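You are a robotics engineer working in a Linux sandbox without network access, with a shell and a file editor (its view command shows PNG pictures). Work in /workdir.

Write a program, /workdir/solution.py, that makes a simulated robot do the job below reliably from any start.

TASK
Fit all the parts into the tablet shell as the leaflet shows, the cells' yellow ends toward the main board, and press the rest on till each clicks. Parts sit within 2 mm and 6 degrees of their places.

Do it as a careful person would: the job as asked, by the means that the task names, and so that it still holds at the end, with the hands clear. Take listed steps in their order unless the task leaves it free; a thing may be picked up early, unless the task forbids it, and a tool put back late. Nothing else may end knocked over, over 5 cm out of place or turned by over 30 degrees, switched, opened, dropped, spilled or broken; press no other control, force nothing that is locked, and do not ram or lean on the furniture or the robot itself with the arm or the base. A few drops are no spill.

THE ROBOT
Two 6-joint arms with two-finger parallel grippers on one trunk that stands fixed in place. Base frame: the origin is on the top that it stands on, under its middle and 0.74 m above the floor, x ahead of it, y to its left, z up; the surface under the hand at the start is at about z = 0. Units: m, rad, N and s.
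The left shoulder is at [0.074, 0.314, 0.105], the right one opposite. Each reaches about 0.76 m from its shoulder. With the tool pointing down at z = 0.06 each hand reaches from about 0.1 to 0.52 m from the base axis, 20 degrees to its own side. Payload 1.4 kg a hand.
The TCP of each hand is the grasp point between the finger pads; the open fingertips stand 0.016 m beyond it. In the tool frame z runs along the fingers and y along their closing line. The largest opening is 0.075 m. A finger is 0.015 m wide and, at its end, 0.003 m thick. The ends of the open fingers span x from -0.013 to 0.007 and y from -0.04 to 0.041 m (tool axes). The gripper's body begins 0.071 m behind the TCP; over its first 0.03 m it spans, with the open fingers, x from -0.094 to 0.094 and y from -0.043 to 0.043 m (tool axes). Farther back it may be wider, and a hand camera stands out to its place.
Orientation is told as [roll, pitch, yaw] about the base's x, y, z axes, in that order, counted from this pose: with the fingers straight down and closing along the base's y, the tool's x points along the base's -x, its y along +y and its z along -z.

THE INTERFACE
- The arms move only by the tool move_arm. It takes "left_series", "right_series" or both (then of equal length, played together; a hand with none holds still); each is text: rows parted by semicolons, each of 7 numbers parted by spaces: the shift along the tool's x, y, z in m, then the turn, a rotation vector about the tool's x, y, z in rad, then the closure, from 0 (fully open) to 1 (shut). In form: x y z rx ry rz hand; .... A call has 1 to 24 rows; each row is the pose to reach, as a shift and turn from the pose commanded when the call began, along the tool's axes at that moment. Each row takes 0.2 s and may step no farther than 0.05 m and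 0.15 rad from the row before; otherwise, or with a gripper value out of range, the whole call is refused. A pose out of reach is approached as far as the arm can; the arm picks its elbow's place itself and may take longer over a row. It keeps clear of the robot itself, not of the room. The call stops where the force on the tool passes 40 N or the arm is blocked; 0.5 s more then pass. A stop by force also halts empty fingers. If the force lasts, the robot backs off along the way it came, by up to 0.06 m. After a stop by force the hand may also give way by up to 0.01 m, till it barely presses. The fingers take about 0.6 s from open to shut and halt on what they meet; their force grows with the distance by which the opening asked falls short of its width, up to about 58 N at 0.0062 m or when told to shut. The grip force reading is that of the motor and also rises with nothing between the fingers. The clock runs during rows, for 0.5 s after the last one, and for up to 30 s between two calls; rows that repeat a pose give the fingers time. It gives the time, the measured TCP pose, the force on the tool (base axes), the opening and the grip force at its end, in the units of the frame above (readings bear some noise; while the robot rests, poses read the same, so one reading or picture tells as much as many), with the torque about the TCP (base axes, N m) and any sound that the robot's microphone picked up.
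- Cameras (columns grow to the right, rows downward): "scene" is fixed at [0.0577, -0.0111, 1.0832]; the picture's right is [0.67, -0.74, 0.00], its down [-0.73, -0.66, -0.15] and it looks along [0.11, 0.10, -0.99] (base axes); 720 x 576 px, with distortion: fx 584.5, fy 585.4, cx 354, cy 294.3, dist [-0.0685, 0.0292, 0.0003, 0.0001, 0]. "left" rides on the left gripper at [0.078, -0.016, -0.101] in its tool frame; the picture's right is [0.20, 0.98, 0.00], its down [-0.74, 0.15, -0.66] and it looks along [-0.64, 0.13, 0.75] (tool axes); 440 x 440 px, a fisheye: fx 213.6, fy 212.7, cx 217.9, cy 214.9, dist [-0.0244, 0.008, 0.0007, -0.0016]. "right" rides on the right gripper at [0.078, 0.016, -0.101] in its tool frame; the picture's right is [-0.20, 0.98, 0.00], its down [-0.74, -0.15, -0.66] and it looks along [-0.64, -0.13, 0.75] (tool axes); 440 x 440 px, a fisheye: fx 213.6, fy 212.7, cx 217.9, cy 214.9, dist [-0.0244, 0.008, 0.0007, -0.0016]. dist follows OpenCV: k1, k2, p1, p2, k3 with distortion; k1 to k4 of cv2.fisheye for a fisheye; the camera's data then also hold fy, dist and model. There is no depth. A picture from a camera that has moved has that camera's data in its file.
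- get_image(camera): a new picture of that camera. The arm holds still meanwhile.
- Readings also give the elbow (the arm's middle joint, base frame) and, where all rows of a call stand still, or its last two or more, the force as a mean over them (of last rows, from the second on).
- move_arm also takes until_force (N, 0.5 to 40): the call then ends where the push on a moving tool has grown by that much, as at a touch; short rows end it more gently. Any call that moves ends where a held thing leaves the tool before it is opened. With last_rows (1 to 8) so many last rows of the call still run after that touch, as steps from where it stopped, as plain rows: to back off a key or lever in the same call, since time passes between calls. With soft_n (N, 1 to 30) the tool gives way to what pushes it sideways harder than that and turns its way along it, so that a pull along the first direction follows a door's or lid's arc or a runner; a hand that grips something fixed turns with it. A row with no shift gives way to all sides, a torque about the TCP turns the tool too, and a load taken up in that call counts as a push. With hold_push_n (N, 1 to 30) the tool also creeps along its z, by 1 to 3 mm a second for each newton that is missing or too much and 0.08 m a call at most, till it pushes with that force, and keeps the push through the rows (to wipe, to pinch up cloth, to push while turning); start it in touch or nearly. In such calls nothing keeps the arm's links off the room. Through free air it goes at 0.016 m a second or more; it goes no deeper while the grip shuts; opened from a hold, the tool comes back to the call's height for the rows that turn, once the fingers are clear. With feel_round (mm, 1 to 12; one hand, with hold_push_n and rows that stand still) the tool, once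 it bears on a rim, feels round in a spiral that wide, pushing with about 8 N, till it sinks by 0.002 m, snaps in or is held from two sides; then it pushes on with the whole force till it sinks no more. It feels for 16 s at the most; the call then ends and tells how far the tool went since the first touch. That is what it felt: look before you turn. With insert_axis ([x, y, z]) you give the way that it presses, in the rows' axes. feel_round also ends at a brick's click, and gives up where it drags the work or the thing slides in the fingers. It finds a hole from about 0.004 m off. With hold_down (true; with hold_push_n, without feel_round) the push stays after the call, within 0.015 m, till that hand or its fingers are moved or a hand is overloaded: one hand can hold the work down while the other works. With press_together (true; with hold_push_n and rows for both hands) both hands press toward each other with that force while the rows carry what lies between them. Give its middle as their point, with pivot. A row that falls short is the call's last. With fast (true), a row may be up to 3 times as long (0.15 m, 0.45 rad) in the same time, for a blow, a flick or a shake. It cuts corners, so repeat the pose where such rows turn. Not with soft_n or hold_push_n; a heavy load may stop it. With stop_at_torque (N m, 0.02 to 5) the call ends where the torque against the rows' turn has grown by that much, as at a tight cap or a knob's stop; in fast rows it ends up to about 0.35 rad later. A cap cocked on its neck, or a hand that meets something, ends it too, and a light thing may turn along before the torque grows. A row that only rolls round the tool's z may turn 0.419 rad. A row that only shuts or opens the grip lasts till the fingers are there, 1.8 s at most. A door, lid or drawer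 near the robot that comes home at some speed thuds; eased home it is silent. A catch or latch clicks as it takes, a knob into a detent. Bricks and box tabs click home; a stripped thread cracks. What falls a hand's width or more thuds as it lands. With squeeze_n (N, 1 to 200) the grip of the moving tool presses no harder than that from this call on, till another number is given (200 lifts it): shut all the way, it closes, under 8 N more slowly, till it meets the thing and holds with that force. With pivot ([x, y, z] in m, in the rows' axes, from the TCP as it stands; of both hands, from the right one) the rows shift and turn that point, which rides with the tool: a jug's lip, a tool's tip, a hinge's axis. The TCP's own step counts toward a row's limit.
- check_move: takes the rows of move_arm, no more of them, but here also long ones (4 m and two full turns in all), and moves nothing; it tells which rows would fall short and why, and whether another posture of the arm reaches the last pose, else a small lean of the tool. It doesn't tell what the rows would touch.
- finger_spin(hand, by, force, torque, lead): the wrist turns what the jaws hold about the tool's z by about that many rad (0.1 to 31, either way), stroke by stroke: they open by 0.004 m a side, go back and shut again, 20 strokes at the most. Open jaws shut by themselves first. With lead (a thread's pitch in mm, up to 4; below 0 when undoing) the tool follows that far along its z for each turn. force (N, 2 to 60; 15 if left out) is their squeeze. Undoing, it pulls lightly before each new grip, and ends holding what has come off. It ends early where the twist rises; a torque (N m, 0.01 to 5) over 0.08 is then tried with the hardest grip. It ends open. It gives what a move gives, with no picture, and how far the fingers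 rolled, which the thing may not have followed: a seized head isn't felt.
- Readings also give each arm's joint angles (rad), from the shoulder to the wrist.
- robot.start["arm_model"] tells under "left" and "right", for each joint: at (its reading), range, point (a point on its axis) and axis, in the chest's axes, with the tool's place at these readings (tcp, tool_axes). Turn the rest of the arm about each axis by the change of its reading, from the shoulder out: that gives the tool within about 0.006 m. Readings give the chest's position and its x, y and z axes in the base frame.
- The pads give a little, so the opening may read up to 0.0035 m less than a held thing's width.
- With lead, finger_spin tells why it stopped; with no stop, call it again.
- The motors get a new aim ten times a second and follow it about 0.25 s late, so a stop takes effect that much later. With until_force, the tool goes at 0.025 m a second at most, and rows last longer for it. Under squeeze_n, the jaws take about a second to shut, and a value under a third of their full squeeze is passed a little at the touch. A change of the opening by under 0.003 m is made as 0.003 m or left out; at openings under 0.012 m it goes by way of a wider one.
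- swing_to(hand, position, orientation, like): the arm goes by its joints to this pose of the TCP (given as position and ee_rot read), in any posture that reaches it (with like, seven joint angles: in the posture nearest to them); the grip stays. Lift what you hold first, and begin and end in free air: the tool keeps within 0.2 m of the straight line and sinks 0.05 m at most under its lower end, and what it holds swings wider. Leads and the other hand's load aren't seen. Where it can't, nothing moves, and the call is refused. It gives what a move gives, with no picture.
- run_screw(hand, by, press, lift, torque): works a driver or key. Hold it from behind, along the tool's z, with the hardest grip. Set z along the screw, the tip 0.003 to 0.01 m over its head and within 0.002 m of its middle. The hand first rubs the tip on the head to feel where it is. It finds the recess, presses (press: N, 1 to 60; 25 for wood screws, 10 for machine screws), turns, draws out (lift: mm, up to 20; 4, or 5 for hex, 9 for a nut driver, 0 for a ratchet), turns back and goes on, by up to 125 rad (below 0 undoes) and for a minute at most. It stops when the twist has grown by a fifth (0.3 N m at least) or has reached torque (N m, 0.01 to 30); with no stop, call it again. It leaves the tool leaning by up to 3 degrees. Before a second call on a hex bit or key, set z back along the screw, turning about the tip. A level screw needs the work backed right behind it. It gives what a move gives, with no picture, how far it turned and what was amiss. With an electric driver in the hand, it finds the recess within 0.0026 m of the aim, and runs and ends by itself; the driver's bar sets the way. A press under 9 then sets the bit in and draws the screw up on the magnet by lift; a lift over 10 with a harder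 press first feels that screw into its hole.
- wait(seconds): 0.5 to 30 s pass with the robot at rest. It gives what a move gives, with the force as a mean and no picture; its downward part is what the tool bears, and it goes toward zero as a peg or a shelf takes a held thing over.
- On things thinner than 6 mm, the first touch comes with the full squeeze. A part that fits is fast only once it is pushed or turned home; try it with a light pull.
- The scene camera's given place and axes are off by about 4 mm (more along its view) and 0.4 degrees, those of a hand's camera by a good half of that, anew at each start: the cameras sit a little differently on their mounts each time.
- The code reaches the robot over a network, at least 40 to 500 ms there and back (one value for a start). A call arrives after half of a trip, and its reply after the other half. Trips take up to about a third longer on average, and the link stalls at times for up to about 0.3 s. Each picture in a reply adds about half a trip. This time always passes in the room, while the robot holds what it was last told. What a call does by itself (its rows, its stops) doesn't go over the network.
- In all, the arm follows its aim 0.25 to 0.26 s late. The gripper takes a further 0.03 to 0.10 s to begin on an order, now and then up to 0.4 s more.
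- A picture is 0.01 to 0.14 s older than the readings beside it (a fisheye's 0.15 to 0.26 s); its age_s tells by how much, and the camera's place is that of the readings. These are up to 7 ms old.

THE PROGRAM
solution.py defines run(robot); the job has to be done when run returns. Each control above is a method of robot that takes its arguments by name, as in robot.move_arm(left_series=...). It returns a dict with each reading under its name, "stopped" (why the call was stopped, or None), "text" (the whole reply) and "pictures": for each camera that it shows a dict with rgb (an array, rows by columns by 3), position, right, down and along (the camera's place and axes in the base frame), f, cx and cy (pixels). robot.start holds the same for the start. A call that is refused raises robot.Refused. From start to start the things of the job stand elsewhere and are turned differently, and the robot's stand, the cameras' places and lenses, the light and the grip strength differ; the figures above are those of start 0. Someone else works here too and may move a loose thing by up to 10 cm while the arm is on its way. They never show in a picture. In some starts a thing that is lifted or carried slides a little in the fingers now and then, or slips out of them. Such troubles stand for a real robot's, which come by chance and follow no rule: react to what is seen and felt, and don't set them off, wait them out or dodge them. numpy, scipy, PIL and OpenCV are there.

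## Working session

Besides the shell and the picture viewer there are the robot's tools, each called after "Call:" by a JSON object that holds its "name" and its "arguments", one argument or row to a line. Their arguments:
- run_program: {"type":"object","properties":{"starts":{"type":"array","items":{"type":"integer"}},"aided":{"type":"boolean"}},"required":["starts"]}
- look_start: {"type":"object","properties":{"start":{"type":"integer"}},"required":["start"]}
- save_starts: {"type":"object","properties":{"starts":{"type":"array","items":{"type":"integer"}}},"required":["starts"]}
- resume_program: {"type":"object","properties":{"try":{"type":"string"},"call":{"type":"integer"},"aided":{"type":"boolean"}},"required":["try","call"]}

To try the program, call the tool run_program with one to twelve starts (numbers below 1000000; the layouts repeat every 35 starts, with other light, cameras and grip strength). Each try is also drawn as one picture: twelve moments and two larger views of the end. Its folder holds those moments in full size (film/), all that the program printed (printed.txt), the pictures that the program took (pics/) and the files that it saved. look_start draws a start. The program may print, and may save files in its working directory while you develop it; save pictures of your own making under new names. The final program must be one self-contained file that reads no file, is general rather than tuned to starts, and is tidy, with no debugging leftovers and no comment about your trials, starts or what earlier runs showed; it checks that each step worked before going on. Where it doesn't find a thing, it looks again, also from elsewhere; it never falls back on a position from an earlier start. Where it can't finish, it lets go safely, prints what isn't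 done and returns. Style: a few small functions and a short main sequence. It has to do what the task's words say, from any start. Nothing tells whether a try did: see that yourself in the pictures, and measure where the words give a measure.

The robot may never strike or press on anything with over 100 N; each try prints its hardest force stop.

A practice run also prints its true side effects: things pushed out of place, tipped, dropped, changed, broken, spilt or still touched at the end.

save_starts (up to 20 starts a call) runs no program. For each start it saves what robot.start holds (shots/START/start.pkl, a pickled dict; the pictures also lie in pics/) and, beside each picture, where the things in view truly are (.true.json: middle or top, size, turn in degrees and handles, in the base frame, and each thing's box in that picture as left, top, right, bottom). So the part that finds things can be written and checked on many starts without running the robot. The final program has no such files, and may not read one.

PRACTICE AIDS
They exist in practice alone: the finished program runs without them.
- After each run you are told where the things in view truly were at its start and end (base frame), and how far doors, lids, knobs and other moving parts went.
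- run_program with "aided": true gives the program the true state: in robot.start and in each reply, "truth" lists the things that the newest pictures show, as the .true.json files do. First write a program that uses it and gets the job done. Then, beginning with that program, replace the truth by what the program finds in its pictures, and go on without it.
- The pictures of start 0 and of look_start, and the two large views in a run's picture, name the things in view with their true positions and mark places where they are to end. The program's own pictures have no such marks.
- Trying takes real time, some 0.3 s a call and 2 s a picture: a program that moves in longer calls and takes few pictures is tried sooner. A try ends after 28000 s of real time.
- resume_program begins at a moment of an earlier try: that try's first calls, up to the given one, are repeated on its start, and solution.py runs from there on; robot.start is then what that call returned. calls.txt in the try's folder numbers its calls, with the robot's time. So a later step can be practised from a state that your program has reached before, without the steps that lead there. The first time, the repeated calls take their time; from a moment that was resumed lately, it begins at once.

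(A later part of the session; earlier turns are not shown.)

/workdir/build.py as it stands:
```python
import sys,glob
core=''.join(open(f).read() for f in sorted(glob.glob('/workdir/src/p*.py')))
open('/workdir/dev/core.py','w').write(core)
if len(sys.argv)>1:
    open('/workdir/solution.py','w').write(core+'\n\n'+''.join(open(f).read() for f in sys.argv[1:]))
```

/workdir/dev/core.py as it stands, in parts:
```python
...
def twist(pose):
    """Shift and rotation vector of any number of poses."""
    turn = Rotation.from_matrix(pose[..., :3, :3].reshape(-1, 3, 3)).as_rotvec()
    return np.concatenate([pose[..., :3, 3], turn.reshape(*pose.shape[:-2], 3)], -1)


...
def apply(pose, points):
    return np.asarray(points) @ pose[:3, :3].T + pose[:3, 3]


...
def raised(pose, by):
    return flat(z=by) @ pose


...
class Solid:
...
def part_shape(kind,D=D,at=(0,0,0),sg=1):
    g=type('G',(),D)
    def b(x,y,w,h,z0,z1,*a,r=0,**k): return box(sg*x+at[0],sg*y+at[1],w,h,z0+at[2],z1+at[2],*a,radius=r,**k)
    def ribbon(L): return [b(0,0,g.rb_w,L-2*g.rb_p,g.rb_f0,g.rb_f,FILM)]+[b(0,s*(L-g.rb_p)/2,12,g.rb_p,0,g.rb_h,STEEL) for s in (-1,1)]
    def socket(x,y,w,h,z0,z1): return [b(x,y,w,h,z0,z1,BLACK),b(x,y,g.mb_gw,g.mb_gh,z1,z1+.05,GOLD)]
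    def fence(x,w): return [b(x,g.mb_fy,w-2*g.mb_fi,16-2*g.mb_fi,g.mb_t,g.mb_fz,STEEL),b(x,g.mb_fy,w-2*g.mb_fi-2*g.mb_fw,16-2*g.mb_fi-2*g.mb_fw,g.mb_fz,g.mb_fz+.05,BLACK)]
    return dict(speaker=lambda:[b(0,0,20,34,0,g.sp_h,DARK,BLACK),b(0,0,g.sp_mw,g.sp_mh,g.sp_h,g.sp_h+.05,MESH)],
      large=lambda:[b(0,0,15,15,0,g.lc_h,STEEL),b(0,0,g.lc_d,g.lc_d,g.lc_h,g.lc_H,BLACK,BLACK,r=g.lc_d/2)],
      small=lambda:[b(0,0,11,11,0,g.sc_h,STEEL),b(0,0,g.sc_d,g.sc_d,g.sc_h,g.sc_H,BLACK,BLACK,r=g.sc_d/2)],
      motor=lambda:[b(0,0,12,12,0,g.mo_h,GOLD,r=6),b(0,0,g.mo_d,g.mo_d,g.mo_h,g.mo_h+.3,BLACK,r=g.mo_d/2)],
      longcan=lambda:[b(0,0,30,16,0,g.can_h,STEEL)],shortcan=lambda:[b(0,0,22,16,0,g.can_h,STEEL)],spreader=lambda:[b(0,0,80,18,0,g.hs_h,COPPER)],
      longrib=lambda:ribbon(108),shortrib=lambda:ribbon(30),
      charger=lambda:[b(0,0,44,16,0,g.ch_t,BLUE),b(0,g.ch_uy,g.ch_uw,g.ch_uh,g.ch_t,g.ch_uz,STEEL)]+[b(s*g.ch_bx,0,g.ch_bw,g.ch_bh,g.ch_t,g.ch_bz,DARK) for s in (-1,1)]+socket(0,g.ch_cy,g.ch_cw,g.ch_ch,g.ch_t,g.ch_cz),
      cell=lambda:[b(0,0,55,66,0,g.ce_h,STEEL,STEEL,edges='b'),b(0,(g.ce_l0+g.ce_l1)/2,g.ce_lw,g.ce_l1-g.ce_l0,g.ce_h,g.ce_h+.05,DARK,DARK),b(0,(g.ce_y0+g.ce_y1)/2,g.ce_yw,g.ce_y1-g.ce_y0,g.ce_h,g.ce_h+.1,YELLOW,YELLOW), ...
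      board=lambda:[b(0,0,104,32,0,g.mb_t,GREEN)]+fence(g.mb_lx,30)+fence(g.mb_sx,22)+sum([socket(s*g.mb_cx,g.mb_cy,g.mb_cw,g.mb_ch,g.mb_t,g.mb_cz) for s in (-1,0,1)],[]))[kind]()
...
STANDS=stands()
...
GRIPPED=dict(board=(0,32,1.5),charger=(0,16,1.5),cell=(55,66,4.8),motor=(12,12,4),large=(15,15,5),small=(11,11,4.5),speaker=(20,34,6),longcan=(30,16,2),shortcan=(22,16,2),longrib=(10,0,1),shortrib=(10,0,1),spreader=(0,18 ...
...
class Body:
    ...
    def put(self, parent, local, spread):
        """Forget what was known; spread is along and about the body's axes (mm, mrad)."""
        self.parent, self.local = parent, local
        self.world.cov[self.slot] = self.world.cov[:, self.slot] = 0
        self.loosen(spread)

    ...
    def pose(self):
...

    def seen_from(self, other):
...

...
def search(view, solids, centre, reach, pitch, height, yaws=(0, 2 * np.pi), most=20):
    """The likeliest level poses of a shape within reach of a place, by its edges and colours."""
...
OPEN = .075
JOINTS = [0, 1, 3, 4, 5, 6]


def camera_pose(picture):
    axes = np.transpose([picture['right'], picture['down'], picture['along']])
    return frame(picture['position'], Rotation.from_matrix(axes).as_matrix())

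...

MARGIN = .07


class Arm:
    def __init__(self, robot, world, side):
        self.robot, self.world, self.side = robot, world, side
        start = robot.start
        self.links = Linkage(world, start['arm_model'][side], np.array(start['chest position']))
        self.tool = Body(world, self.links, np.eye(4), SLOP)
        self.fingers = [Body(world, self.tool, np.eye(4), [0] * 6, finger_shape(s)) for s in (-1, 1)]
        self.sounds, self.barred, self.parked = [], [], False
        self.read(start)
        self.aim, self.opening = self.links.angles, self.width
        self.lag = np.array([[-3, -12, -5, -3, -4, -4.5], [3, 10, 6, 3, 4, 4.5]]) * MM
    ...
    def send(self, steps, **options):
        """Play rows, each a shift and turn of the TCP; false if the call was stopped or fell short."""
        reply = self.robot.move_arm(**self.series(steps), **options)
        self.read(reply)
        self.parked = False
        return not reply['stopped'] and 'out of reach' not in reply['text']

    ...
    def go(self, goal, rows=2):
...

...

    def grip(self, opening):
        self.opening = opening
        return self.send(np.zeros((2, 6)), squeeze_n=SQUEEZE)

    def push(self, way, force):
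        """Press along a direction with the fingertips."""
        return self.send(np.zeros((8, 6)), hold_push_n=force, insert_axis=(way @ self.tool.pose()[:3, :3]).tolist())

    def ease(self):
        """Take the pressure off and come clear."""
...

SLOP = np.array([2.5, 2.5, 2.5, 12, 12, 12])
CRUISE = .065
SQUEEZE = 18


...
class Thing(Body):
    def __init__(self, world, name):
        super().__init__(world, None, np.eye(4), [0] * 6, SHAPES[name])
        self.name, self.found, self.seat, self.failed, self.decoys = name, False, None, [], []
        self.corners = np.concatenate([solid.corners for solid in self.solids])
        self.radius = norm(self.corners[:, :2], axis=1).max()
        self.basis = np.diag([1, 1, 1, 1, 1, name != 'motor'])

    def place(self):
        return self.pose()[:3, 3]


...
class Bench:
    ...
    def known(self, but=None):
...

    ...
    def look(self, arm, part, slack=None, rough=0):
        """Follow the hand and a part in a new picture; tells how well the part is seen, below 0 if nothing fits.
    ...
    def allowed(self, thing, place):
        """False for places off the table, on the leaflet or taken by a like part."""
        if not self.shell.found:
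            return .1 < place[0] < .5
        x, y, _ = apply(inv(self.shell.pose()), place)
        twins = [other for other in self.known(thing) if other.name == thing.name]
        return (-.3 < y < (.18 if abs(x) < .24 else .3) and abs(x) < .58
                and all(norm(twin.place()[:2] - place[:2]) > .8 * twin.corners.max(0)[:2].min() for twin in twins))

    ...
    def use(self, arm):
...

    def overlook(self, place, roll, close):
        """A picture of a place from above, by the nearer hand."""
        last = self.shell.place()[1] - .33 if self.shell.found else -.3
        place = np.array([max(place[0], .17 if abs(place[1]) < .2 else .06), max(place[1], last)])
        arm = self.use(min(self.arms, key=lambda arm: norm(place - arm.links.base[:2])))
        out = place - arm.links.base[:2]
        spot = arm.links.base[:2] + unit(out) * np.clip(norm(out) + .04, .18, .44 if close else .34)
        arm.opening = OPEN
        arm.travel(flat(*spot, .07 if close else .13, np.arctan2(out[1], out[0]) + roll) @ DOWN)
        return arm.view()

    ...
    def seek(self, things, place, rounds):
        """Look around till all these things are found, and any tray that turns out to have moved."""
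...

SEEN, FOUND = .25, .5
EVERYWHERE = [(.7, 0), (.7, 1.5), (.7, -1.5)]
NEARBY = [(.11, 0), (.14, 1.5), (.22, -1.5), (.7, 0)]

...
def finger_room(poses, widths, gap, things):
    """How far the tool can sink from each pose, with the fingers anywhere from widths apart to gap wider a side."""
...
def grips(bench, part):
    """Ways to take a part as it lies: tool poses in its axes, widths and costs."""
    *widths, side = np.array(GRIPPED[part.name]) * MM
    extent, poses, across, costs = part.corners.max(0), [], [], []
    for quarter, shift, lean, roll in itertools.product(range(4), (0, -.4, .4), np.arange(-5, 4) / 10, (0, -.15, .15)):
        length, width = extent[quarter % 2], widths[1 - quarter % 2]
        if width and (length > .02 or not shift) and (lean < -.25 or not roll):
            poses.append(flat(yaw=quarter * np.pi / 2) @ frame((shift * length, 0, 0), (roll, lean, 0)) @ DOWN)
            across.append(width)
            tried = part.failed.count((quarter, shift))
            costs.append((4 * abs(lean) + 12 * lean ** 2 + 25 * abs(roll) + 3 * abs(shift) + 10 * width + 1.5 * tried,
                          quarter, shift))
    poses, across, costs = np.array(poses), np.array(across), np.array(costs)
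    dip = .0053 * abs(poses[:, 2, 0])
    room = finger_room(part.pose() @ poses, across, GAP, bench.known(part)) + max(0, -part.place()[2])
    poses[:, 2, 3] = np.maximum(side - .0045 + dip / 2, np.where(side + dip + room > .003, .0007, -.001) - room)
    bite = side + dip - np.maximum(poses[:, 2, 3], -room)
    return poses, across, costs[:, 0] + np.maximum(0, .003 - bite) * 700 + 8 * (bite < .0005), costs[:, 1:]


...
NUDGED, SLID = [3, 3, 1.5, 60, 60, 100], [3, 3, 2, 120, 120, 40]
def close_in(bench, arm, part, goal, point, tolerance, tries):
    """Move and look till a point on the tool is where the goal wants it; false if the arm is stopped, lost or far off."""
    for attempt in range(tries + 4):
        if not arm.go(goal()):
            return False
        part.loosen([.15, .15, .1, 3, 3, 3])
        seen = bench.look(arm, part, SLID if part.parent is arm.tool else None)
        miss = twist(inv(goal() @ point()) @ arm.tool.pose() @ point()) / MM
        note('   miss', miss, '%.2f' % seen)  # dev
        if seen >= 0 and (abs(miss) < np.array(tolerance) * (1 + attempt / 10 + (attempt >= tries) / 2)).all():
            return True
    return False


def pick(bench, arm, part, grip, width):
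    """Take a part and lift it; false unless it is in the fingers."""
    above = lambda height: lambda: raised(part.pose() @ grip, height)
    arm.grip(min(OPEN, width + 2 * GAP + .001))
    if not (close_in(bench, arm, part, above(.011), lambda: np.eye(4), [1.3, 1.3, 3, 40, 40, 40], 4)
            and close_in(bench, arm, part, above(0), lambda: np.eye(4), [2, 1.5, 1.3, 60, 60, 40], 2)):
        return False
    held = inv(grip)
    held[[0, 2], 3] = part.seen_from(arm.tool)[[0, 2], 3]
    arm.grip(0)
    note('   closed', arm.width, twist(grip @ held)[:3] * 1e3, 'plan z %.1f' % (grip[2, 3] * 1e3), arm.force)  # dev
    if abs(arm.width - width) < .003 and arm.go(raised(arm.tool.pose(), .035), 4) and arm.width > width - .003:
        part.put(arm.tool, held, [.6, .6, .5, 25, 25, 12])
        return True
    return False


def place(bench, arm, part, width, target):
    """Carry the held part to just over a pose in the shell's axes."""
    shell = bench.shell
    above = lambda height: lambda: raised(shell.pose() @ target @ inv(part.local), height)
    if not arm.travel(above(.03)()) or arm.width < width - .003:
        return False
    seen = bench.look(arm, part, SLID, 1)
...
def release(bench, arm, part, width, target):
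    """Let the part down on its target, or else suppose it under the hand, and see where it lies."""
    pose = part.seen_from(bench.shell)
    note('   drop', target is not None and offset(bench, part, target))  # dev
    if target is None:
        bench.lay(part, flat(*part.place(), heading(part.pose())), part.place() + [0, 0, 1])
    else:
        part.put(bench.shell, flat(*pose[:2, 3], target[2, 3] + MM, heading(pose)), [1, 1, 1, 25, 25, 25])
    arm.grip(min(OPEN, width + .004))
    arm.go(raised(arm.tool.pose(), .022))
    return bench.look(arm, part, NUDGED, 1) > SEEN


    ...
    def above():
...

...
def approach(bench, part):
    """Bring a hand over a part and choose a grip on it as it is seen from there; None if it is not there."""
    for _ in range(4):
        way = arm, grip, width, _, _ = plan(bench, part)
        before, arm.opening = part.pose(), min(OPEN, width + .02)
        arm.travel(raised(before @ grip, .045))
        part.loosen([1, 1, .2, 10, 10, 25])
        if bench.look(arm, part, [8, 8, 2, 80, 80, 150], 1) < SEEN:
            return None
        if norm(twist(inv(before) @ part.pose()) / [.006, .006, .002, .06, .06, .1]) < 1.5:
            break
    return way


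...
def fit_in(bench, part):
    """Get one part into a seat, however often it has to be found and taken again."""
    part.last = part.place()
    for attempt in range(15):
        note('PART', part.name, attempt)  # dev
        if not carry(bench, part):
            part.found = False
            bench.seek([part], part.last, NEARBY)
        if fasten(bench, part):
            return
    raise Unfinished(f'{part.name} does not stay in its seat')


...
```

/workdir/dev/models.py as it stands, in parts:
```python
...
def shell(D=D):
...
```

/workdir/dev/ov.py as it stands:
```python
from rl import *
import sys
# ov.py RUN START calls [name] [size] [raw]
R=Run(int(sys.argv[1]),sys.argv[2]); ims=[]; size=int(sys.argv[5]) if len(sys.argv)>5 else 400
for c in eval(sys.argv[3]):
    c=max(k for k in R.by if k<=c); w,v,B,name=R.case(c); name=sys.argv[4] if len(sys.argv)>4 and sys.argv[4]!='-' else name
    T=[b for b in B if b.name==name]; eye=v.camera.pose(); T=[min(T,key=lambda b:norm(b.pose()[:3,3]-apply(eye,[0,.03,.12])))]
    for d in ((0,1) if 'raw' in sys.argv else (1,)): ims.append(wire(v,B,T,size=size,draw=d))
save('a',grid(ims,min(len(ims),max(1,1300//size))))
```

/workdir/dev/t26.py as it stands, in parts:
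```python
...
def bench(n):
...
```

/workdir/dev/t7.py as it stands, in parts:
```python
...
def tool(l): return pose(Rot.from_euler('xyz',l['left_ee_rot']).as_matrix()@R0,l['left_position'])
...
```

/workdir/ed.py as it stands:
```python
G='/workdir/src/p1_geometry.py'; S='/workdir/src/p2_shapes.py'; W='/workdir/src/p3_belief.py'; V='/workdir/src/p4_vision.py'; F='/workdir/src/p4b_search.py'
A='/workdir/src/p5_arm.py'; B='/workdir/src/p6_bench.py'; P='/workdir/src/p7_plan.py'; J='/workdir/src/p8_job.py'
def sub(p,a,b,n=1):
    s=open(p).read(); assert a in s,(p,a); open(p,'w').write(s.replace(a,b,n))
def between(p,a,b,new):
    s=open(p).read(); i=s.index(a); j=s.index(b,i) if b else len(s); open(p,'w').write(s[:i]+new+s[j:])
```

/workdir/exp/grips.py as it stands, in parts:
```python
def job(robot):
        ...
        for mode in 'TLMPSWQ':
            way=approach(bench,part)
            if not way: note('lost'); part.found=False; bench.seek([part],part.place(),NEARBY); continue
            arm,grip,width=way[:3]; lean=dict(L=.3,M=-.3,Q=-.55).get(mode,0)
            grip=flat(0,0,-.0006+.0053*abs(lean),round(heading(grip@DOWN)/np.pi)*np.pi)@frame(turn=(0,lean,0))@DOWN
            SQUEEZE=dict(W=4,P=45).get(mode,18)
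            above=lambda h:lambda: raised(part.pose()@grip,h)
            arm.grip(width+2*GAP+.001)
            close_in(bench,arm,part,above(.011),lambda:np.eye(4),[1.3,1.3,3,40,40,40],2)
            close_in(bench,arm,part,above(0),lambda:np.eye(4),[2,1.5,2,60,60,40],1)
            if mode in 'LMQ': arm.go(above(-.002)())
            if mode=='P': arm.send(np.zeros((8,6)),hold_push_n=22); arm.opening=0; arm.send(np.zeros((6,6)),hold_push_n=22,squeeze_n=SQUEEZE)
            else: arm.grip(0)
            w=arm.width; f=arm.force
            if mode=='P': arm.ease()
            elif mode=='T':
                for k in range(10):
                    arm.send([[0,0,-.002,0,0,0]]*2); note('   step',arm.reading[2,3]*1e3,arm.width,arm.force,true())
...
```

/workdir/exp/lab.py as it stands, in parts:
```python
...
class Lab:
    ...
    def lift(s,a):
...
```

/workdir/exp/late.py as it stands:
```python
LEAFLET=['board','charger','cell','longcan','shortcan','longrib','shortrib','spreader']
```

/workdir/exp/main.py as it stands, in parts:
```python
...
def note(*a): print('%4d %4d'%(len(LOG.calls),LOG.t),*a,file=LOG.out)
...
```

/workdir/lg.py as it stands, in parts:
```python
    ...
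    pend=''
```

```bash
cd /workdir; python3 lg.py 20 71 | cut -c1-190 | awk 'NR<32 || NR>88' | head -60
```

```text
7 found shell score 0.9 [319.6 -15.0 0.0] -88.02862493958249
8 scene [319.0 -9.5 0.0] -89.72488801619352
10 found trayL score 0.7 [342.1 246.5 0.2] -89.72522840839197
10 found trayR score 0.7 [352.5 -265.7 -0.3] -87.48015708162647
10 found cell score 0.7 [148.7 -40.9 -0.1] 135.20285870768822
13 found cell score 0.7 [285.2 424.8 2.3] -135.82713203240453
17 found board score 0.9 [179.3 -217.4 -0.4] -103.45075529315912
17 plan 4.6 right [-0.0 0. 0. 0.1 -0. 3.1] ((2.0), (0.4)) [0. 48. 19.3]
24 miss [0.7 -0.8 3.2 27.0 -16.6 7.7] 0.00
26 miss [-0.9 0.9 -0.3 -2.0 0.7 1.5] 0.00
28 miss [1.0 -1.3 1.1 -0.1 2.3 7.2] 0.00
30 step 2.3 0.0 [-1. -0.7 0.3] ([0.136, -0.308, 0.0], 0)
33 TRIAL T False w 0.0 [0.5 -0.5 2.2] ([0.136, -0.308, 0.0], 0)
35 plan 2.2 right [0. 0. -0. 0.1 -0. 3.1] ((2.0), (0.0)) [0. 48. 19.3]
39 lost
41 found board score 0.8 [147.3 -305.1 -0.6] -103.0576354635654
41 plan 14.8 right [-0.0 0. -0. 0. 0. 3.1] ((2.0), (0.4)) [0. 48. 19.3]
42 ! check_move ["right hand would fall short: row 3, 4 (row 3: the arm would meet the robot's body; short by 0.0 m and 0.2 rad; no clear posture reaches the last pose from here)"]
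42 plan 15.0 right [-0.0 0. 0. -0.4 0. 3.1] ((2.0), (0.4)) [-120. -151.4 0.]
43 ! check_move ["right hand would fall short: row 3, 4 (row 3: the arm would meet the robot's body; short by 0.0 m and 0.1 rad; no clear posture reaches the last pose from here; it does wit
43 plan 15.0 right [-0.0 0. -0. 0.1 -0. 3.1] ((2.0), (0.4)) [0. 48. 19.3]
44 ! check_move ["right hand would fall short: row 3, 4 (row 3: the arm would meet the robot's body; short by 0.0 m and 0.2 rad; no clear posture reaches the last pose from here)"]
44 plan 15.2 right [-0.0 0. 0. -0.3 0. 3.1] ((2.0), (0.4)) [-120. -151.4 0.]
45 ! check_move ["right hand would fall short: row 3, 4 (row 3: the arm would meet the robot's body; short by 0.0 m and 0.1 rad; no clear posture reaches the last pose from here; it does wit
45 plan 15.6 right [-0.0 0. -0. -0.1 0. 3.1] ((2.0), (0.4)) [-120. -151.4 0.]
46 ! check_move ["right hand would fall short: row 3, 4 (row 3: the arm would meet the robot's body; short by 0.0 m and 0.1 rad; no clear posture reaches the last pose from here; it does wit
46 plan 16.1 right [0. 0. -0. 0.1 -0. 3.1] ((2.0), (0.0)) [0. 48. 19.3]
47 ! check_move ["right hand would fall short: row 4, 5, 6 (row 4: the arm would meet the robot's body; short by 0.0 m and 0.1 rad; no clear posture reaches the last pose from here)"]
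47 plan 17.4 right [0. 0. 0. 0.3 -0. 3.1] ((2.0), (0.0)) [0. 48. 19.3]
48 ! check_move ["right hand would fall short: row 4, 5, 6 (row 4: the arm would meet the robot's body; short by 0.0 m and 0.1 rad; no clear posture reaches the last pose from here)"]
48 plan 17.9 right [0.0 -0. -0. 0.1 -0. 3.1] ((2.0), (-0.4)) [0. 48. 19.3]
78 plan 23.0 right [-0.0 0. 0. 0. 0.3 0.] ((0.0), (-0.4)) [-120. -151.4 0.]
79 ! check_move ["right hand would fall short: row 3, 4 (row 3: the arm would meet the robot's body; short by 0.0 m and 0.7 rad; no clear posture reaches the last pose from here)"]
79 plan 23.7 right [0.0 0. 0. 0. -0.4 0.] ((0.0), (0.4)) [-120. -151.4 0.]
80 ! check_move ["right hand would fall short: row 4, 5, 6, 7 (row 4: the arm would meet the robot's body; short by 0.0 m and 0.2 rad; no clear posture reaches the last pose from here)"]
80 plan 30.6 right [0. 0. 0. 0.4 0.2 3.1] ((2.0), (0.0)) [0. 48. 19.3]
81 ! check_move ["right hand would fall short: row 4, 5, 6 (row 4: the arm would meet the robot's body; short by 0.0 m and 0.1 rad; no clear posture reaches the last pose from here)"]
81 plan 31.2 right [0.0 -0. 0. 0.4 0.2 3.1] ((2.0), (-0.4)) [0. 48. 19.3]
82 ! check_move ["right hand would fall short: row 4, 5, 6 (row 4: the arm would meet the robot's body; short by 0.0 m and 0.2 rad; no clear posture reaches the last pose from here)"]
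82 plan 31.3 right [-0.0 0. 0. 0.4 0.2 3.1] ((2.0), (0.4)) [0. 48. 19.3]
83 ! check_move ["right hand would fall short: row 4, 5, 6 (row 4: the arm would meet the robot's body; short by 0.0 m and 0.0 rad; no clear posture reaches the last pose from here)"]
83 plan 31.9 right [-0.0 0. 0. -0.1 -0.3 0.] ((0.0), (-0.4)) [-120. -151.4 0.]
84 ! check_move ["right hand would fall short: row 4, 5, 6, 7 (row 4: the arm would meet the robot's body; short by 0.0 m and 0.2 rad; no clear posture reaches the last pose from here)"]
84 plan 32.0 right [0. 0. 0. 0.6 0.2 3.0] ((2.0), (0.0)) [0. 48. 19.3]
85 ! check_move ["right hand would fall short: row 4, 5, 6 (row 4: the arm would meet the robot's body; short by 0.0 m and 0.1 rad; no clear posture reaches the last pose from here)"]
85 plan 32.2 right [0.0 -0. 0. 0.6 0.2 3.0] ((2.0), (-0.4)) [0. 48. 19.3]
86 ! check_move ["right hand would fall short: row 4, 5, 6, 7 (row 4: the arm would meet the robot's body; short by 0.0 m and 0.2 rad; no clear posture reaches the last pose from here)"]
86 plan 32.3 right [0. 0. 0. -0.1 -0.3 0.] ((0.0), (0.0)) [-120. -151.4 0.]
87 ! check_move ["right hand would fall short: row 4, 5, 6 (row 4: the arm would meet the robot's body; short by 0.0 m and 0.2 rad; no clear posture reaches the last pose from here)"]
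87 plan 33.0 right [-0.0 0. 0. 0.6 0.2 3.0] ((2.0), (0.4)) [0. 48. 19.3]
88 ! check_move ["right hand would fall short: row 4, 5, 6 (row 4: the arm would meet the robot's body; short by 0.0 m and 0.1 rad; no clear posture reaches the last pose from here)"]
88 plan 33.3 right [0. 0. 0. -0.1 -0.4 0.] ((0.0), (0.0)) [-120. -151.4 0.]
89 ! check_move ["right hand would fall short: row 4, 5, 6, 7 (row 4: the arm would meet the robot's body; short by 0.0 m and 0.2 rad; no clear posture reaches the last pose from here)"]
89 plan 33.5 right [0. 0. 0.0 0.7 0.2 3.0] ((2.0), (0.0)) [0. 48. 19.3]
90 ! check_move ["right hand would fall short: row 4, 5, 6, 7 (row 4: the arm would meet the robot's body; short by 0.0 m and 0.1 rad; no clear posture reaches the last pose from here)"]
90 plan 33.7 right [-0.0 0. 0. 0.4 -0.2 3.1] ((2.0), (0.4)) [0. 48. 19.3]
91 ! check_move ["right hand would fall short: row 3, 4, 5 (row 3: the arm would meet the robot's body; short by 0.0 m and 0.0 rad; no clear posture reaches the last pose from here)"]
91 plan 34.3 right [0.0 -0. 0. 0.4 -0.2 3.1] ((2.0), (-0.4)) [0. 48. 19.3]
92 ! check_move ["right hand would fall short: row 3, 4, 5 (row 3: the arm would meet the robot's body; short by 0.0 m and 0.1 rad; no clear posture reaches the last pose from here)"]
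92 plan 34.4 right [0. 0. 0. 0.4 -0.2 3.1] ((2.0), (0.0)) [0. 48. 19.3]
```

```bash
cd /workdir
python3 - <<'E'
from ed import *
sub(J,"""        if seen >= 0 and (abs(miss)""","""        if 0 <= seen < .05 and part.parent is not arm.tool:
            return False
        if seen >= 0 and (abs(miss)""")
f='/workdir/exp/grips.py'
sub(f,"            close_in(bench,arm,part,above(.011),lambda:np.eye(4),[1.3,1.3,3,40,40,40],2)\n","            if not close_in(bench,arm,part,above(.011),lambda:np.eye(4),[1.3,1.3,3,40,40,40],2): continue\n")
E
python3 build.py exp/main.py exp/grips.py
```

```text
(no output)
```

Call:
{"name": "run_program", "arguments": {
  "starts": [71],
  "aided": true
}}

```text
start 71: the program ran to its end; ended at 453 s after 411 calls; force stops 0; side effects: none; picture: runs/021_start71/film.png
truly, at the start (base frame, m): battery cell middle [0.285, 0.42, 0.006], turned -137.0 degrees; battery cell middle [0.139, -0.042, 0.002], turned 135.0 degrees; main board middle [0.17, -0.222, 0.002], turned -104.0 degrees; short ribbon middle [0.262, -0.29, 0.013], turned -88.0 degrees; short ribbon middle [0.264, -0.334, 0.013], turned -88.0 degrees; speaker box middle [0.32, 0.311, 0.015], turned -90.0 degrees; speaker box middle [0.32, 0.267, 0.015], turned -90.0 degrees; speaker box middle [0.32, 0.223, 0.015], turned -90.0 degrees; speaker box middle [0.32, 0.179, 0.015], turned -90.0 degrees; large camera middle [0.25, 0.245, 0.015], turned -90.0 degrees; small camera middle [0.25, 0.195, 0.015], turned -90.0 degrees; vibration motor middle [0.25, 0.295, 0.014], turned -90.0 degrees; charging board middle [0.259, -0.224, 0.014], turned 92.0 degrees; long ribbon middle [0.399, -0.332, 0.013], turned -88.0 degrees; long shield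 can middle [0.329, -0.274, 0.013], turned -88.0 degrees; short shield can middle [0.327, -0.214, 0.013], turned -88.0 degrees
truly, at the end (base frame, m): battery cell middle [0.285, 0.42, 0.006], turned -137.0 degrees; battery cell middle [0.139, -0.042, 0.002], turned 135.0 degrees; main board middle [0.178, -0.236, 0.002], turned -102.0 degrees; short ribbon middle [0.262, -0.29, 0.013], turned -88.0 degrees; short ribbon middle [0.264, -0.334, 0.013], turned -88.0 degrees; speaker box middle [0.32, 0.311, 0.015], turned -90.0 degrees; speaker box middle [0.32, 0.267, 0.015], turned -90.0 degrees; speaker box middle [0.32, 0.223, 0.015], turned -90.0 degrees; speaker box middle [0.32, 0.179, 0.015], turned -90.0 degrees; large camera middle [0.25, 0.245, 0.015], turned -90.0 degrees; small camera middle [0.25, 0.195, 0.015], turned -90.0 degrees; vibration motor middle [0.25, 0.295, 0.014], turned -90.0 degrees; charging board middle [0.259, -0.224, 0.014], turned 92.0 degrees; long ribbon middle [0.399, -0.332, 0.013], turned -88.0 degrees; long shield can middle [0.329, -0.274, 0.013], turned -88.0 degrees; short shield can middle [0.327, -0.214, 0.013], turned -88.0 degrees
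```

```bash
cd /workdir; python3 lg.py 21 71 | grep TRIAL | sed 's/TRIAL //' | sort -k2,2 -s | cut -c1-110;  python3 lg.py 21 71 | grep "step" | cut -c1-110 | head -24
```

```text
52 L True w 31.4 [1.1 1.2 4.6] ([0.172, -0.229, 0.0], 1)
183 L True w 31.4 [-0.3 1.3 4.6] ([0.179, -0.231, 0.0], 0)
320 L True w 31.4 [0.4 0.1 3.] ([0.18, -0.238, 0.0], 0)
70 M False w 31.4 [0.2 0.3 6.2] ([0.173, -0.224, 0.0], 0)
201 M False w 31.4 [0.3 -0.6 6.] ([0.179, -0.228, 0.0], 0)
340 M False w 31.4 [-0.2 0.7 5.3] ([0.181, -0.234, 0.0], 0)
89 P True w 30.7 [-0.8 2.6 22.9] ([0.171, -0.225, 0.0], 0)
218 P True w 30.7 [0.2 2. 23.1] ([0.178, -0.228, 0.0], 1)
357 P True w 30.7 [-1. 2.3 22.7] ([0.179, -0.234, 0.0], 1)
142 Q True w 31.4 [1. -0.9 3.1] ([0.174, -0.223, 0.0], 0)
275 Q True w 31.4 [0. 0.5 2.] ([0.177, -0.23, 0.0], 1)
408 Q True w 31.4 [-0.6 0.7 2.9] ([0.18, -0.236, 0.0], 0)
106 S False w 31.4 [-0.4 0.9 3.6] ([0.174, -0.225, 0.0], 0)
237 S False w 31.4 [0.9 1.1 3.1] ([0.18, -0.228, 0.0], 0)
374 S False w 31.4 [0. 1.4 5.2] ([0.181, -0.234, 0.0], 0)
34 T False w 31.4 [0.5 -0.5 3.] ([0.175, -0.223, 0.0], 0)
163 T False w 31.4 [0.6 0.3 4.3] ([0.18, -0.228, 0.0], 0)
298 T False w 31.4 [-0.3 -0.2 4.9] ([0.183, -0.234, 0.0], 0)
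122 W False w 31.4 [0.6 1.2 5.] ([0.172, -0.227, 0.0], 0)
257 W False w 31.4 [0.8 0.9 4.] ([0.176, -0.229, 0.0], 0)
390 W False w 31.7 [0.2 -0.1 1.4] ([0.179, -0.235, 0.0], 0)
28 step 1.2 0.0 [0.1 0.4 3.] ([0.169, -0.221, 0.0], 0)
29 step 1.3 0.0 [-0.6 0.4 -0.3] ([0.169, -0.221, 0.0], 0)
30 step 1.6 0.0 [0.7 -0.8 -0.4] ([0.168, -0.222, 0.0], 0)
31 step 4.8 0.0 [-1.5 -0.3 -0.4] ([0.175, -0.223, 0.0], 0)
156 step 1.1 0.0 [0.2 0.2 3.5] ([0.171, -0.224, 0.0], 0)
157 step 1.2 0.0 [0.9 0.6 0.2] ([0.171, -0.224, 0.0], 0)
158 step 1.8 0.0 [-0.3 -0.2 -0.1] ([0.17, -0.225, 0.0], 0)
159 step 4.2 0.0 [0.8 0.4 0.1] ([0.173, -0.226, 0.0], 0)
160 step 5.4 0.0 [-0.2 -2. -0.3] ([0.18, -0.228, 0.0], 0)
291 step 1.2 0.0 [0.1 -0.5 2.3] ([0.173, -0.23, 0.0], 0)
292 step 1.3 0.0 [0.6 0.1 0.5] ([0.173, -0.231, 0.0], 0)
293 step 1.8 0.0 [-0.3 0.3 -1.1] ([0.172, -0.231, 0.0], 0)
294 step 3.6 0.0 [-0.2 -0.1 -0.2] ([0.173, -0.232, 0.0], 0)
295 step 4.2 0.0 [1.1 -0.1 0.1] ([0.18, -0.233, 0.0], 0)
```

```bash
cd /workdir; python3 lg.py 17 78 75 999 | grep -v "hardest press of base, trunk or arm so far: 38 N', 'stops so far: 3'\]\|every row" | cut -c1-210 | head -24; cd dev; rm -f ../v/a.png; python3 ov.py 17 71 "[322,327,331,347,350,361,371,375,383,386]" - 260 raw
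```

```text
76 miss [0.3 -0.2 -1.0 0.7 0.9 -1.2] 0.91
77 closed 0.0312 [0.35 0. -1.04] plan z -0.6 [0. 0. 1.2]
78 ! move_arm ['hardest press of base, trunk or arm so far: 38 N', 'stops so far: 3', 'stopped in row 4 (right hand): the held thing left the tool; the commanded pose is now the measured one']
81 PART board 4
81 plan 4.2 right [-0.0 0. -0. -0.1 0. 3.1] ((2.0), (0.4)) [0. 48. 19.3]
82 ! check_move ['right hand would fall short: row 4, 5, 6 (row 4: joint 6 at its end (1 is at the shoulder); short by 0.0 m and 3.0 rad; another posture of the arm reaches the last pose)']
82 plan 4.3 right [-0.0 0. -0. 0.1 -0. 3.1] ((2.0), (0.4)) [0. 48. 19.3]
83 ! check_move ['right hand would fall short: row 4, 5, 6 (row 4: joint 6 at its end (1 is at the shoulder); short by 0.0 m and 3.0 rad; another posture of the arm reaches the last pose)']
83 plan 4.6 right [0.0 -0. 0. -0.1 0. 3.1] ((2.0), (-0.4)) [0. 48. 19.3]
84 ! check_move ['right hand would fall short: row 4, 5, 6 (row 4: joint 6 at its end (1 is at the shoulder); short by 0.0 m and 3.0 rad; another posture of the arm reaches the last pose)']
84 plan 5.1 right [-0.0 0. 0. 0.3 -0. 3.1] ((2.0), (0.4)) [0. 48. 19.3]
85 ! check_move ['right hand would fall short: row 4, 5, 6 (row 4: joint 6 at its end (1 is at the shoulder); short by 0.0 m and 3.0 rad; another posture of the arm reaches the last pose)']
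85 plan 5.2 right [0. 0. -0. 0. 0. 0.] ((0.0), (0.0)) [0. 48. 19.3]
92 miss [-5.2 3.5 -3.2 -15.8 -1.2 1.9] 0.80
93 late [0.0 -0.0 0. 0.0 0.0 0.0]
95 miss [-5.3 3.8 -2.5 -17.2 -3.6 3.0] 0.82
96 late [0.0 -0.0 0. 0.0 0.0 0.0]
98 miss [-5.4 4.0 -2.5 -19.4 -4. 3.6] 0.82
99 late [0.0 -0.0 -0. 0.0 0.0 0.0]
101 miss [-5.3 4.2 -2.3 -19.3 -5.1 3.9] 0.81
102 late [0.0 -0.0 -0. 0.0 0.0 0.0]
104 miss [-5.0 5.0 -0.9 -21.6 -5.8 4.8] 0.82
105 late [0.0 -0.0 0.0 0.0 0.0 0.0]
107 miss [-5.3 6.2 1.5 -28.3 -12.7 6.8] 0.80
```

View /workdir/v/a.png

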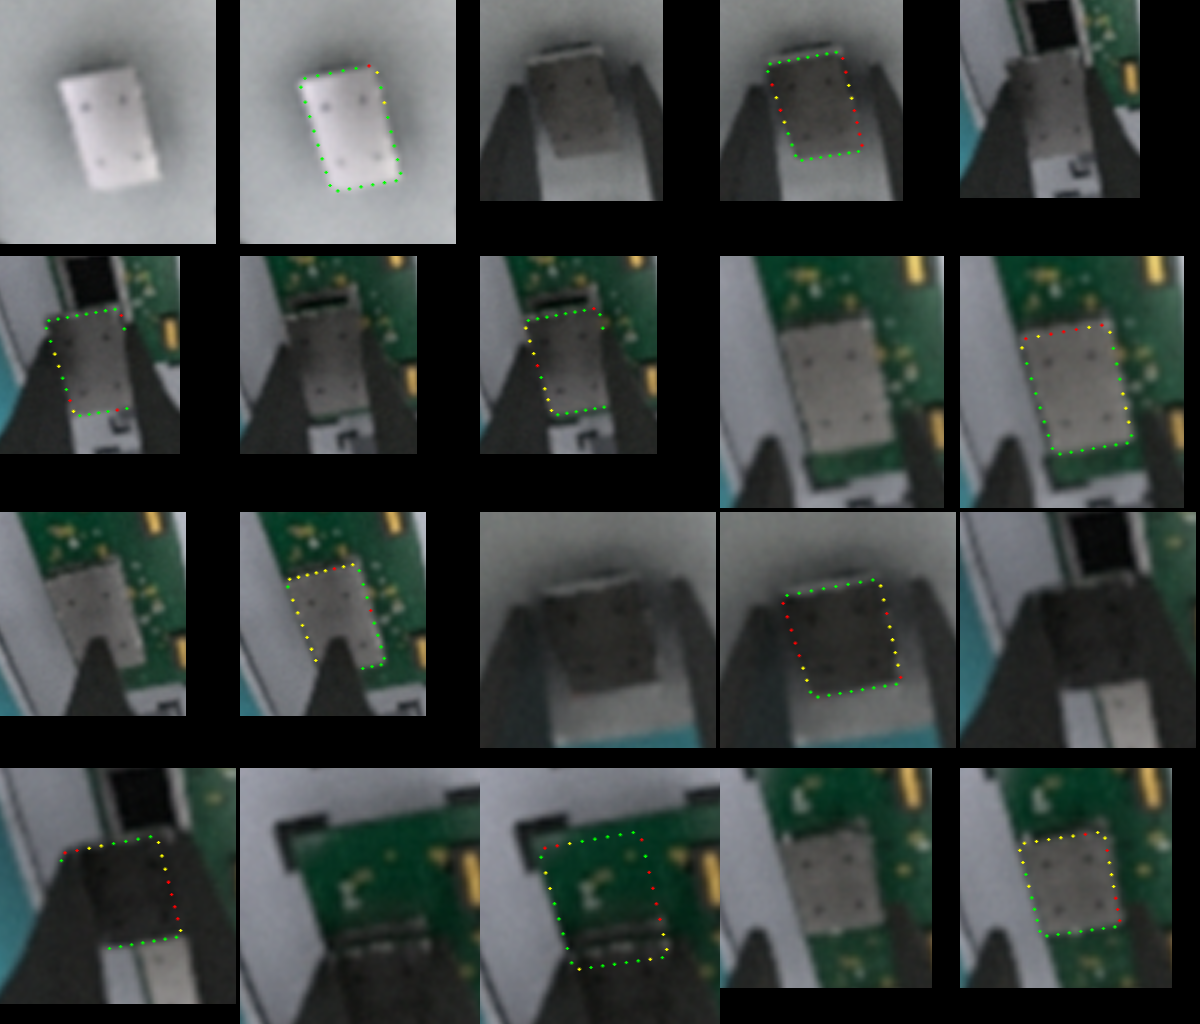

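```bash
cd /workdir/dev; cat cal2.py t30.py setd.py
```

```text
from rl import *
from cal import calibrate
def make(D):
    M={k:part_shape(k,D) for k in SIZE}; M.update(shell=shell_shape(D),trayL=tray_shape('trayL',D),trayR=tray_shape('trayR',D)); return M
def group(R,stand,kinds,most=16,skip=(),seated_z=0.02,bad=()):
    """frames of one run that show resting parts of these kinds on one stand"""
    w=World(); S=Body(w,None,np.eye(4),[0]*6,SHAPES[stand]); S.kind=stand; P={}; cases=[]; cand=[]
    nominal=[(k,flat(*np.array(s)*MM)) for k in SEATS for s in SEATS[k]] if stand=='shell' else [(k,flat(x*MM,y*MM,D['ped']*MM,np.radians(a))) for k,x,y,a in stands()[stand]]
    tracks={f[1].get('call'):f for f in R.fits if f[0]=='track'}
    for c,f in R.by.items():
        if f[1]['model']!='fisheye' or c not in tracks or tracks[c][5][0]<.6 or c in skip: continue
        st=[b for b in f[6] if b[0]==stand]
        if not st: continue
        cam=inv(st[0][2])@f[3]; ok=[]
        for n,slot,pose,parent,local in f[6]:
            if parent==stand:
                m=[(norm(twist(inv(T)@local)[:3]*(1,1,1.5)),i) for i,(k,T) in enumerate(nominal) if k==n]
                if m and min(m)[0]<.0025 and (n,round(nominal[min(m)[1]][1][0,3]*1e3)) not in bad: ok.append((slot,n,min(m)[1]))
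        near=[o for o in ok if o[1] in kinds and norm(nominal[o[2]][1][:3,3]-cam[:3,3])<.17 and (inv(cam)@nominal[o[2]][1])[2,3]>.05]
        if near: cand.append((c,f,cam,ok,st[0][2]))
    for j in np.unique(np.linspace(0,len(cand)-1,min(most,len(cand))).astype(int)) if cand else []:
        c,f,cam,ok,sp=cand[j]; C=Camera(w,None,cam,[2,2,2,15,15,15]); C.gain=f[2]; C.prior=cam; B=[S]; W=[S]; k=-1
        for n,slot,pose,parent,local in f[6]:
            o=[o for o in ok if o[0]==slot]
            if o:
                i=o[0][2]
                if i not in P:
                    T=nominal[i][1]; free=stand=='shell' and T[2,3]>.02
                    P[i]=Body(w,S,T,[.25,.25,1 if free else seated_z,3 if free else .1,3 if free else .1,8],SHAPES[n]); P[i].kind=n; P[i].prior=T
                B.append(P[i]); W.append(P[i])
            elif n!=stand:
                b=Body.__new__(Body); b.parent=C; b.local=inv(f[3])@pose; b.solids=finger_shape(k) if n=='finger' else SHAPES[n]; B.append(b)
                if n=='finger': k=1
        cases.append((View({**f[1],'rgb':R.rgb(c)},C),B,W))
    w.P=P
    return w,cases
from cal2 import *
Rs=[Run(13,s) for s in (43,36)]
G=[group(Rs[0],'shell',['cell','charger','board'],14,bad=[('cell',40)]),group(Rs[1],'shell',['cell','large','motor','charger'],30,skip=range(236,246),bad=[('cell',-40)])]
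G+=[group(R,t,list(SIZE),10) for R in Rs for t in('trayL','trayR')]
print([len(g[1]) for g in G]); G=[g for g in G if g[1]]
free='ce_h ce_lw ce_l0 ce_y0 ce_y1 ce_yw ce_wy ce_wh lc_h lc_H lc_d sc_h sc_H sc_d mo_h mo_d ch_t ch_bx ch_bw ch_bh ch_bz ch_uw ch_uh ch_uy ch_uz ch_cy ch_cw ch_ch ch_cz mb_t mb_cy mb_cz mb_cw mb_ch mb_fz mb_fw mb_fy mb_gw mb_gh sp_h can_h tr tz'.split()
calibrate(D,free,make,G,5); from setd import setd; setd(D,free)
ims=[]
for g,names in ((G[1],('cell','large','motor','charger')),(G[2],('large','small')),(G[4],('large','small'))):
    for n in names:
        c=[(norm(b.pose()[:3,3]-v.camera.pose()[:3,3]),i,b) for i,(v,B,W) in enumerate(g[1]) for b in W if b.kind==n and (sk:=Sketch(v,B)).trace([b]) and len(sk.points)>25]
        if c: _,i,b=min(c,key=lambda c:c[0]); v,B,W=g[1][i]; ims.append(wire(v,B,[b],size=320,pad=8,bright=1.3))
save('a',grid(ims,4))
import re,sys
def setd(D,keys):
    s=open('/workdir/src/p2_shapes.py').read()
    for k in keys:
        s,n=re.subn(r'(?<![\w.])%s=-?[\d.]+'%k,'%s=%g'%(k,round(D[k],2)),s,1); assert n==1,k
    open('/workdir/src/p2_shapes.py','w').write(s)
```

```bash
cd /workdir; python3 - <<'E'
from ed import *
sub(S,"longcan=lambda:[b(0,0,30,16,0,g.can_h,STEEL)],shortcan=lambda:[b(0,0,22,16,0,g.can_h,STEEL)]","longcan=lambda:can(30),shortcan=lambda:can(22)")
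sub(S,"    def socket(","    def can(w): return [b(0,0,w,16,0,g.can_h,STEEL,STEEL,edges='tb')]\n    def socket(")
sub(S,"[b(0,s*(L-g.rb_p)/2,12,g.rb_p,0,g.rb_h,STEEL) for","[b(0,s*(L-g.rb_p)/2,12,g.rb_p,0,g.rb_h,STEEL,STEEL,edges='tb') for")
# arm
sub(A,"return not reply['stopped'] and 'out of reach' not in reply['text']","return not reply['stopped'] and not re.search('out of reach|leant on', reply['text'])")
between(A,'    def grip(self','    def push(self','''    def grip(self, opening, squeeze=SQUEEZE):
        self.opening = opening
        return self.send(np.zeros((2, 6)), squeeze_n=squeeze)

    def pinch(self):
        """Shut the fingers while they press on the ground, so that they get under the rim of a thin part; then lift."""
        self.send(np.zeros((8, 6)), hold_push_n=22)
        self.opening = 0
        self.send(np.zeros((6, 6)), hold_push_n=22, squeeze_n=45)
        self.ease()

''')
sub(A,"SLOP = np.array([2.5, 2.5, 2.5, 12, 12, 12])\nCRUISE = .065\nSQUEEZE = 18\n","")
sub(A,"JOINTS = [0, 1, 3, 4, 5, 6]\n","JOINTS = [0, 1, 3, 4, 5, 6]\nSLOP = np.array([2.5, 2.5, 2.5, 12, 12, 12])\nCRUISE = .06\nSQUEEZE = 18\nMARGIN = .07\n")
sub(A,"\n\nMARGIN = .07\n\n\nclass Arm","\n\nclass Arm")
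sub(A,"so that they get under the rim of a thin part; then lift","so that they bite on a thin part; then lift")
between(J,'    held = inv(grip)','def place','''    held = inv(grip)
    held[[0, 2], 3] = part.seen_from(arm.tool)[[0, 2], 3]
    if GRIPPED[part.name][2] < 2.5 and finger_room(arm.tool.pose(), width, 0, bench.known(part)) < .001 and part.place()[2] < .008:
        arm.pinch()
    else:
        arm.grip(0)
        if abs(arm.width - width) > .003:
            return False
        arm.go(raised(arm.tool.pose(), .035), 4)
    note('   closed', arm.width, twist(grip @ held)[:3] * 1e3, 'plan z %.1f' % (grip[2, 3] * 1e3), arm.force)  # dev
    if abs(arm.width - width) < .003:
        part.put(arm.tool, held, [.6, .6, .5, 25, 25, 12])
    return part.parent is arm.tool


''')
sub(J,"    return bench.look(arm, part, NUDGED, 1) > SEEN\n","    return bench.look(arm, part, NUDGED, 1) > part.faint or target is not None\n")
sub(J,"[8, 8, 2, 80, 80, 150], 1) < SEEN","[8, 8, 2, 80, 80, 150], 1) < part.faint")
sub(J,"if 0 <= seen < .05 and","if 0 <= seen < part.faint / 4 and")
sub(B,"        self.basis = np.diag","        self.faint = .15 if name in SHINY else .3\n        self.basis = np.diag")
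sub(B,"SEEN, FOUND = .25, .5","FOUND = .5\nSHINY = 'large', 'small', 'motor', 'longcan', 'shortcan'")
sub(B,"NEARBY = [(.11, 0), (.14, 1.5), (.22, -1.5), (.7, 0)]","NEARBY = [(.11, 0), (.14, 1.5), (.22, -1.5)]")
sub(J,"bench.seek([part], part.last, NEARBY)","bench.seek([part], part.last, NEARBY + EVERYWHERE * (part.name in ('cell', 'board')))")
between(B,'        return (-.3 < y <','                and all(','''        left, far = (-.58, .3 if x < -.24 else .17) if thing.name in ('cell', 'board', *STANDS) else (-.42, .15)
        return (-.36 < y < far and left < x < .52
''')
between(B,'        last = self.shell.place()[1] - .33','        arm = self.use(min','''        if self.shell.found:
            x, y, _ = apply(inv(self.shell.pose()), [*place, 0])
            place = apply(self.shell.pose(), [np.clip(x, -.38 if close else -1, .33), min(y, .05 if close else 1), 0])
        place = np.array([max(place[0], .17 if abs(place[1]) < .2 else .06), max(place[1], -1 if self.shell.found else -.3)])
''')
# failed marks include lean
sub(P,"tried = part.failed.count((quarter, shift))","tried = part.failed.count((quarter, shift, lean > .15))")
sub(P,"                          quarter, shift))","                          quarter, shift, lean > .15))")
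E
grep -n "SEEN" src/*.py; python3 build.py exp/main.py exp/late.py
```

```text
(no output)
```

Call:
{"name": "run_program", "arguments": {
  "starts": [71,78],
  "aided": true
}}

```text
start 71: the program ran to its end; ended at 642 s after 664 calls; force stops 0; side effects: none; picture: runs/022_start71/film.png
truly, at the start (base frame, m): battery cell middle [0.285, 0.42, 0.006], turned -137.0 degrees; battery cell middle [0.139, -0.042, 0.002], turned 135.0 degrees; main board middle [0.17, -0.222, 0.002], turned -104.0 degrees; short ribbon middle [0.262, -0.29, 0.013], turned -88.0 degrees; short ribbon middle [0.264, -0.334, 0.013], turned -88.0 degrees; speaker box middle [0.32, 0.311, 0.015], turned -90.0 degrees; speaker box middle [0.32, 0.267, 0.015], turned -90.0 degrees; speaker box middle [0.32, 0.223, 0.015], turned -90.0 degrees; speaker box middle [0.32, 0.179, 0.015], turned -90.0 degrees; large camera middle [0.25, 0.245, 0.015], turned -90.0 degrees; small camera middle [0.25, 0.195, 0.015], turned -90.0 degrees; vibration motor middle [0.25, 0.295, 0.014], turned -90.0 degrees; charging board middle [0.259, -0.224, 0.014], turned 92.0 degrees; long ribbon middle [0.399, -0.332, 0.013], turned -88.0 degrees; long shield can middle [0.329, -0.274, 0.013], turned -88.0 degrees; short shield can middle [0.327, -0.214, 0.013], turned -88.0 degrees
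truly, at the end (base frame, m): battery cell middle [0.301, 0.03, 0.02], turned -90.0 degrees; battery cell middle [0.301, -0.05, 0.02], turned -90.0 degrees; main board middle [0.363, -0.01, 0.021], turned -90.0 degrees; short ribbon middle [0.262, -0.29, 0.013], turned -88.0 degrees; short ribbon middle [0.263, -0.334, 0.013], turned -88.0 degrees; speaker box middle [0.329, -0.004, 0.023], turned 90.0 degrees; speaker box middle [0.32, 0.267, 0.015], turned -90.0 degrees; speaker box middle [0.32, 0.223, 0.015], turned -90.0 degrees; speaker box middle [0.32, 0.179, 0.015], turned -90.0 degrees; large camera middle [0.25, 0.245, 0.015], turned -90.0 degrees; small camera middle [0.25, 0.195, 0.015], turned -90.0 degrees; vibration motor middle [0.25, 0.295, 0.014], turned -90.0 degrees; charging board middle [0.248, -0.01, 0.02], turned -90.0 degrees; long ribbon middle [0.328, -0.016, 0.023], turned -88.0 degrees; long shield can middle [0.369, 0.014, 0.023], turned -90.0 degrees; short shield can middle [0.369, -0.032, 0.023], turned -90.0 degrees
Not done: longrib does not stay in its seat

start 78: the program ran to its end; ended at 1064 s after 945 calls; force stops 0; side effects: none; picture: runs/022_start78/film.png
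truly, at the start (base frame, m): battery cell middle [0.306, 0.221, 0.006], turned -41.0 degrees; battery cell middle [0.098, 0.093, 0.002], turned -120.0 degrees; main board middle [0.297, -0.656, 0.002], turned 53.0 degrees; short ribbon middle [0.235, -0.47, 0.013], turned -90.0 degrees; short ribbon middle [0.235, -0.514, 0.013], turned -90.0 degrees; speaker box middle [0.319, 0.1, 0.015], turned -93.0 degrees; speaker box middle [0.316, 0.056, 0.015], turned -93.0 degrees; speaker box middle [0.314, 0.012, 0.015], turned -93.0 degrees; speaker box middle [0.311, -0.032, 0.015], turned -93.0 degrees; large camera middle [0.245, 0.038, 0.015], turned -93.0 degrees; small camera middle [0.242, -0.012, 0.015], turned -93.0 degrees; vibration motor middle [0.248, 0.088, 0.014], turned -93.0 degrees; charging board middle [0.235, -0.404, 0.014], turned 90.0 degrees; long ribbon middle [0.37, -0.517, 0.013], turned -90.0 degrees; long shield can middle [0.303, -0.456, 0.013], turned -90.0 degrees; short shield can middle [0.303, -0.396, 0.013], turned -90.0 degrees
truly, at the end (base frame, m): battery cell middle [0.301, -0.17, 0.02], turned -90.0 degrees; battery cell middle [0.301, -0.25, 0.02], turned -90.0 degrees; main board middle [0.363, -0.21, 0.021], turned -90.0 degrees; short ribbon middle [0.34, -0.25, 0.024], turned -93.0 degrees; short ribbon middle [0.34, -0.17, 0.024], turned -90.0 degrees; speaker box middle [0.319, 0.1, 0.015], turned -93.0 degrees; speaker box middle [0.316, 0.056, 0.015], turned -93.0 degrees; speaker box middle [0.314, 0.012, 0.015], turned -93.0 degrees; speaker box middle [0.311, -0.032, 0.015], turned -93.0 degrees; large camera middle [0.245, 0.038, 0.015], turned -93.0 degrees; small camera middle [0.242, -0.012, 0.015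], turned -93.0 degrees; vibration motor middle [0.248, 0.088, 0.014], turned -93.0 degrees; charging board middle [0.248, -0.21, 0.02], turned -90.0 degrees; long ribbon middle [0.302, -0.21, 0.024], turned -90.0 degrees; long shield can middle [0.369, -0.186, 0.023], turned -90.0 degrees; short shield can middle [0.369, -0.232, 0.023], turned -70.0 degrees
```

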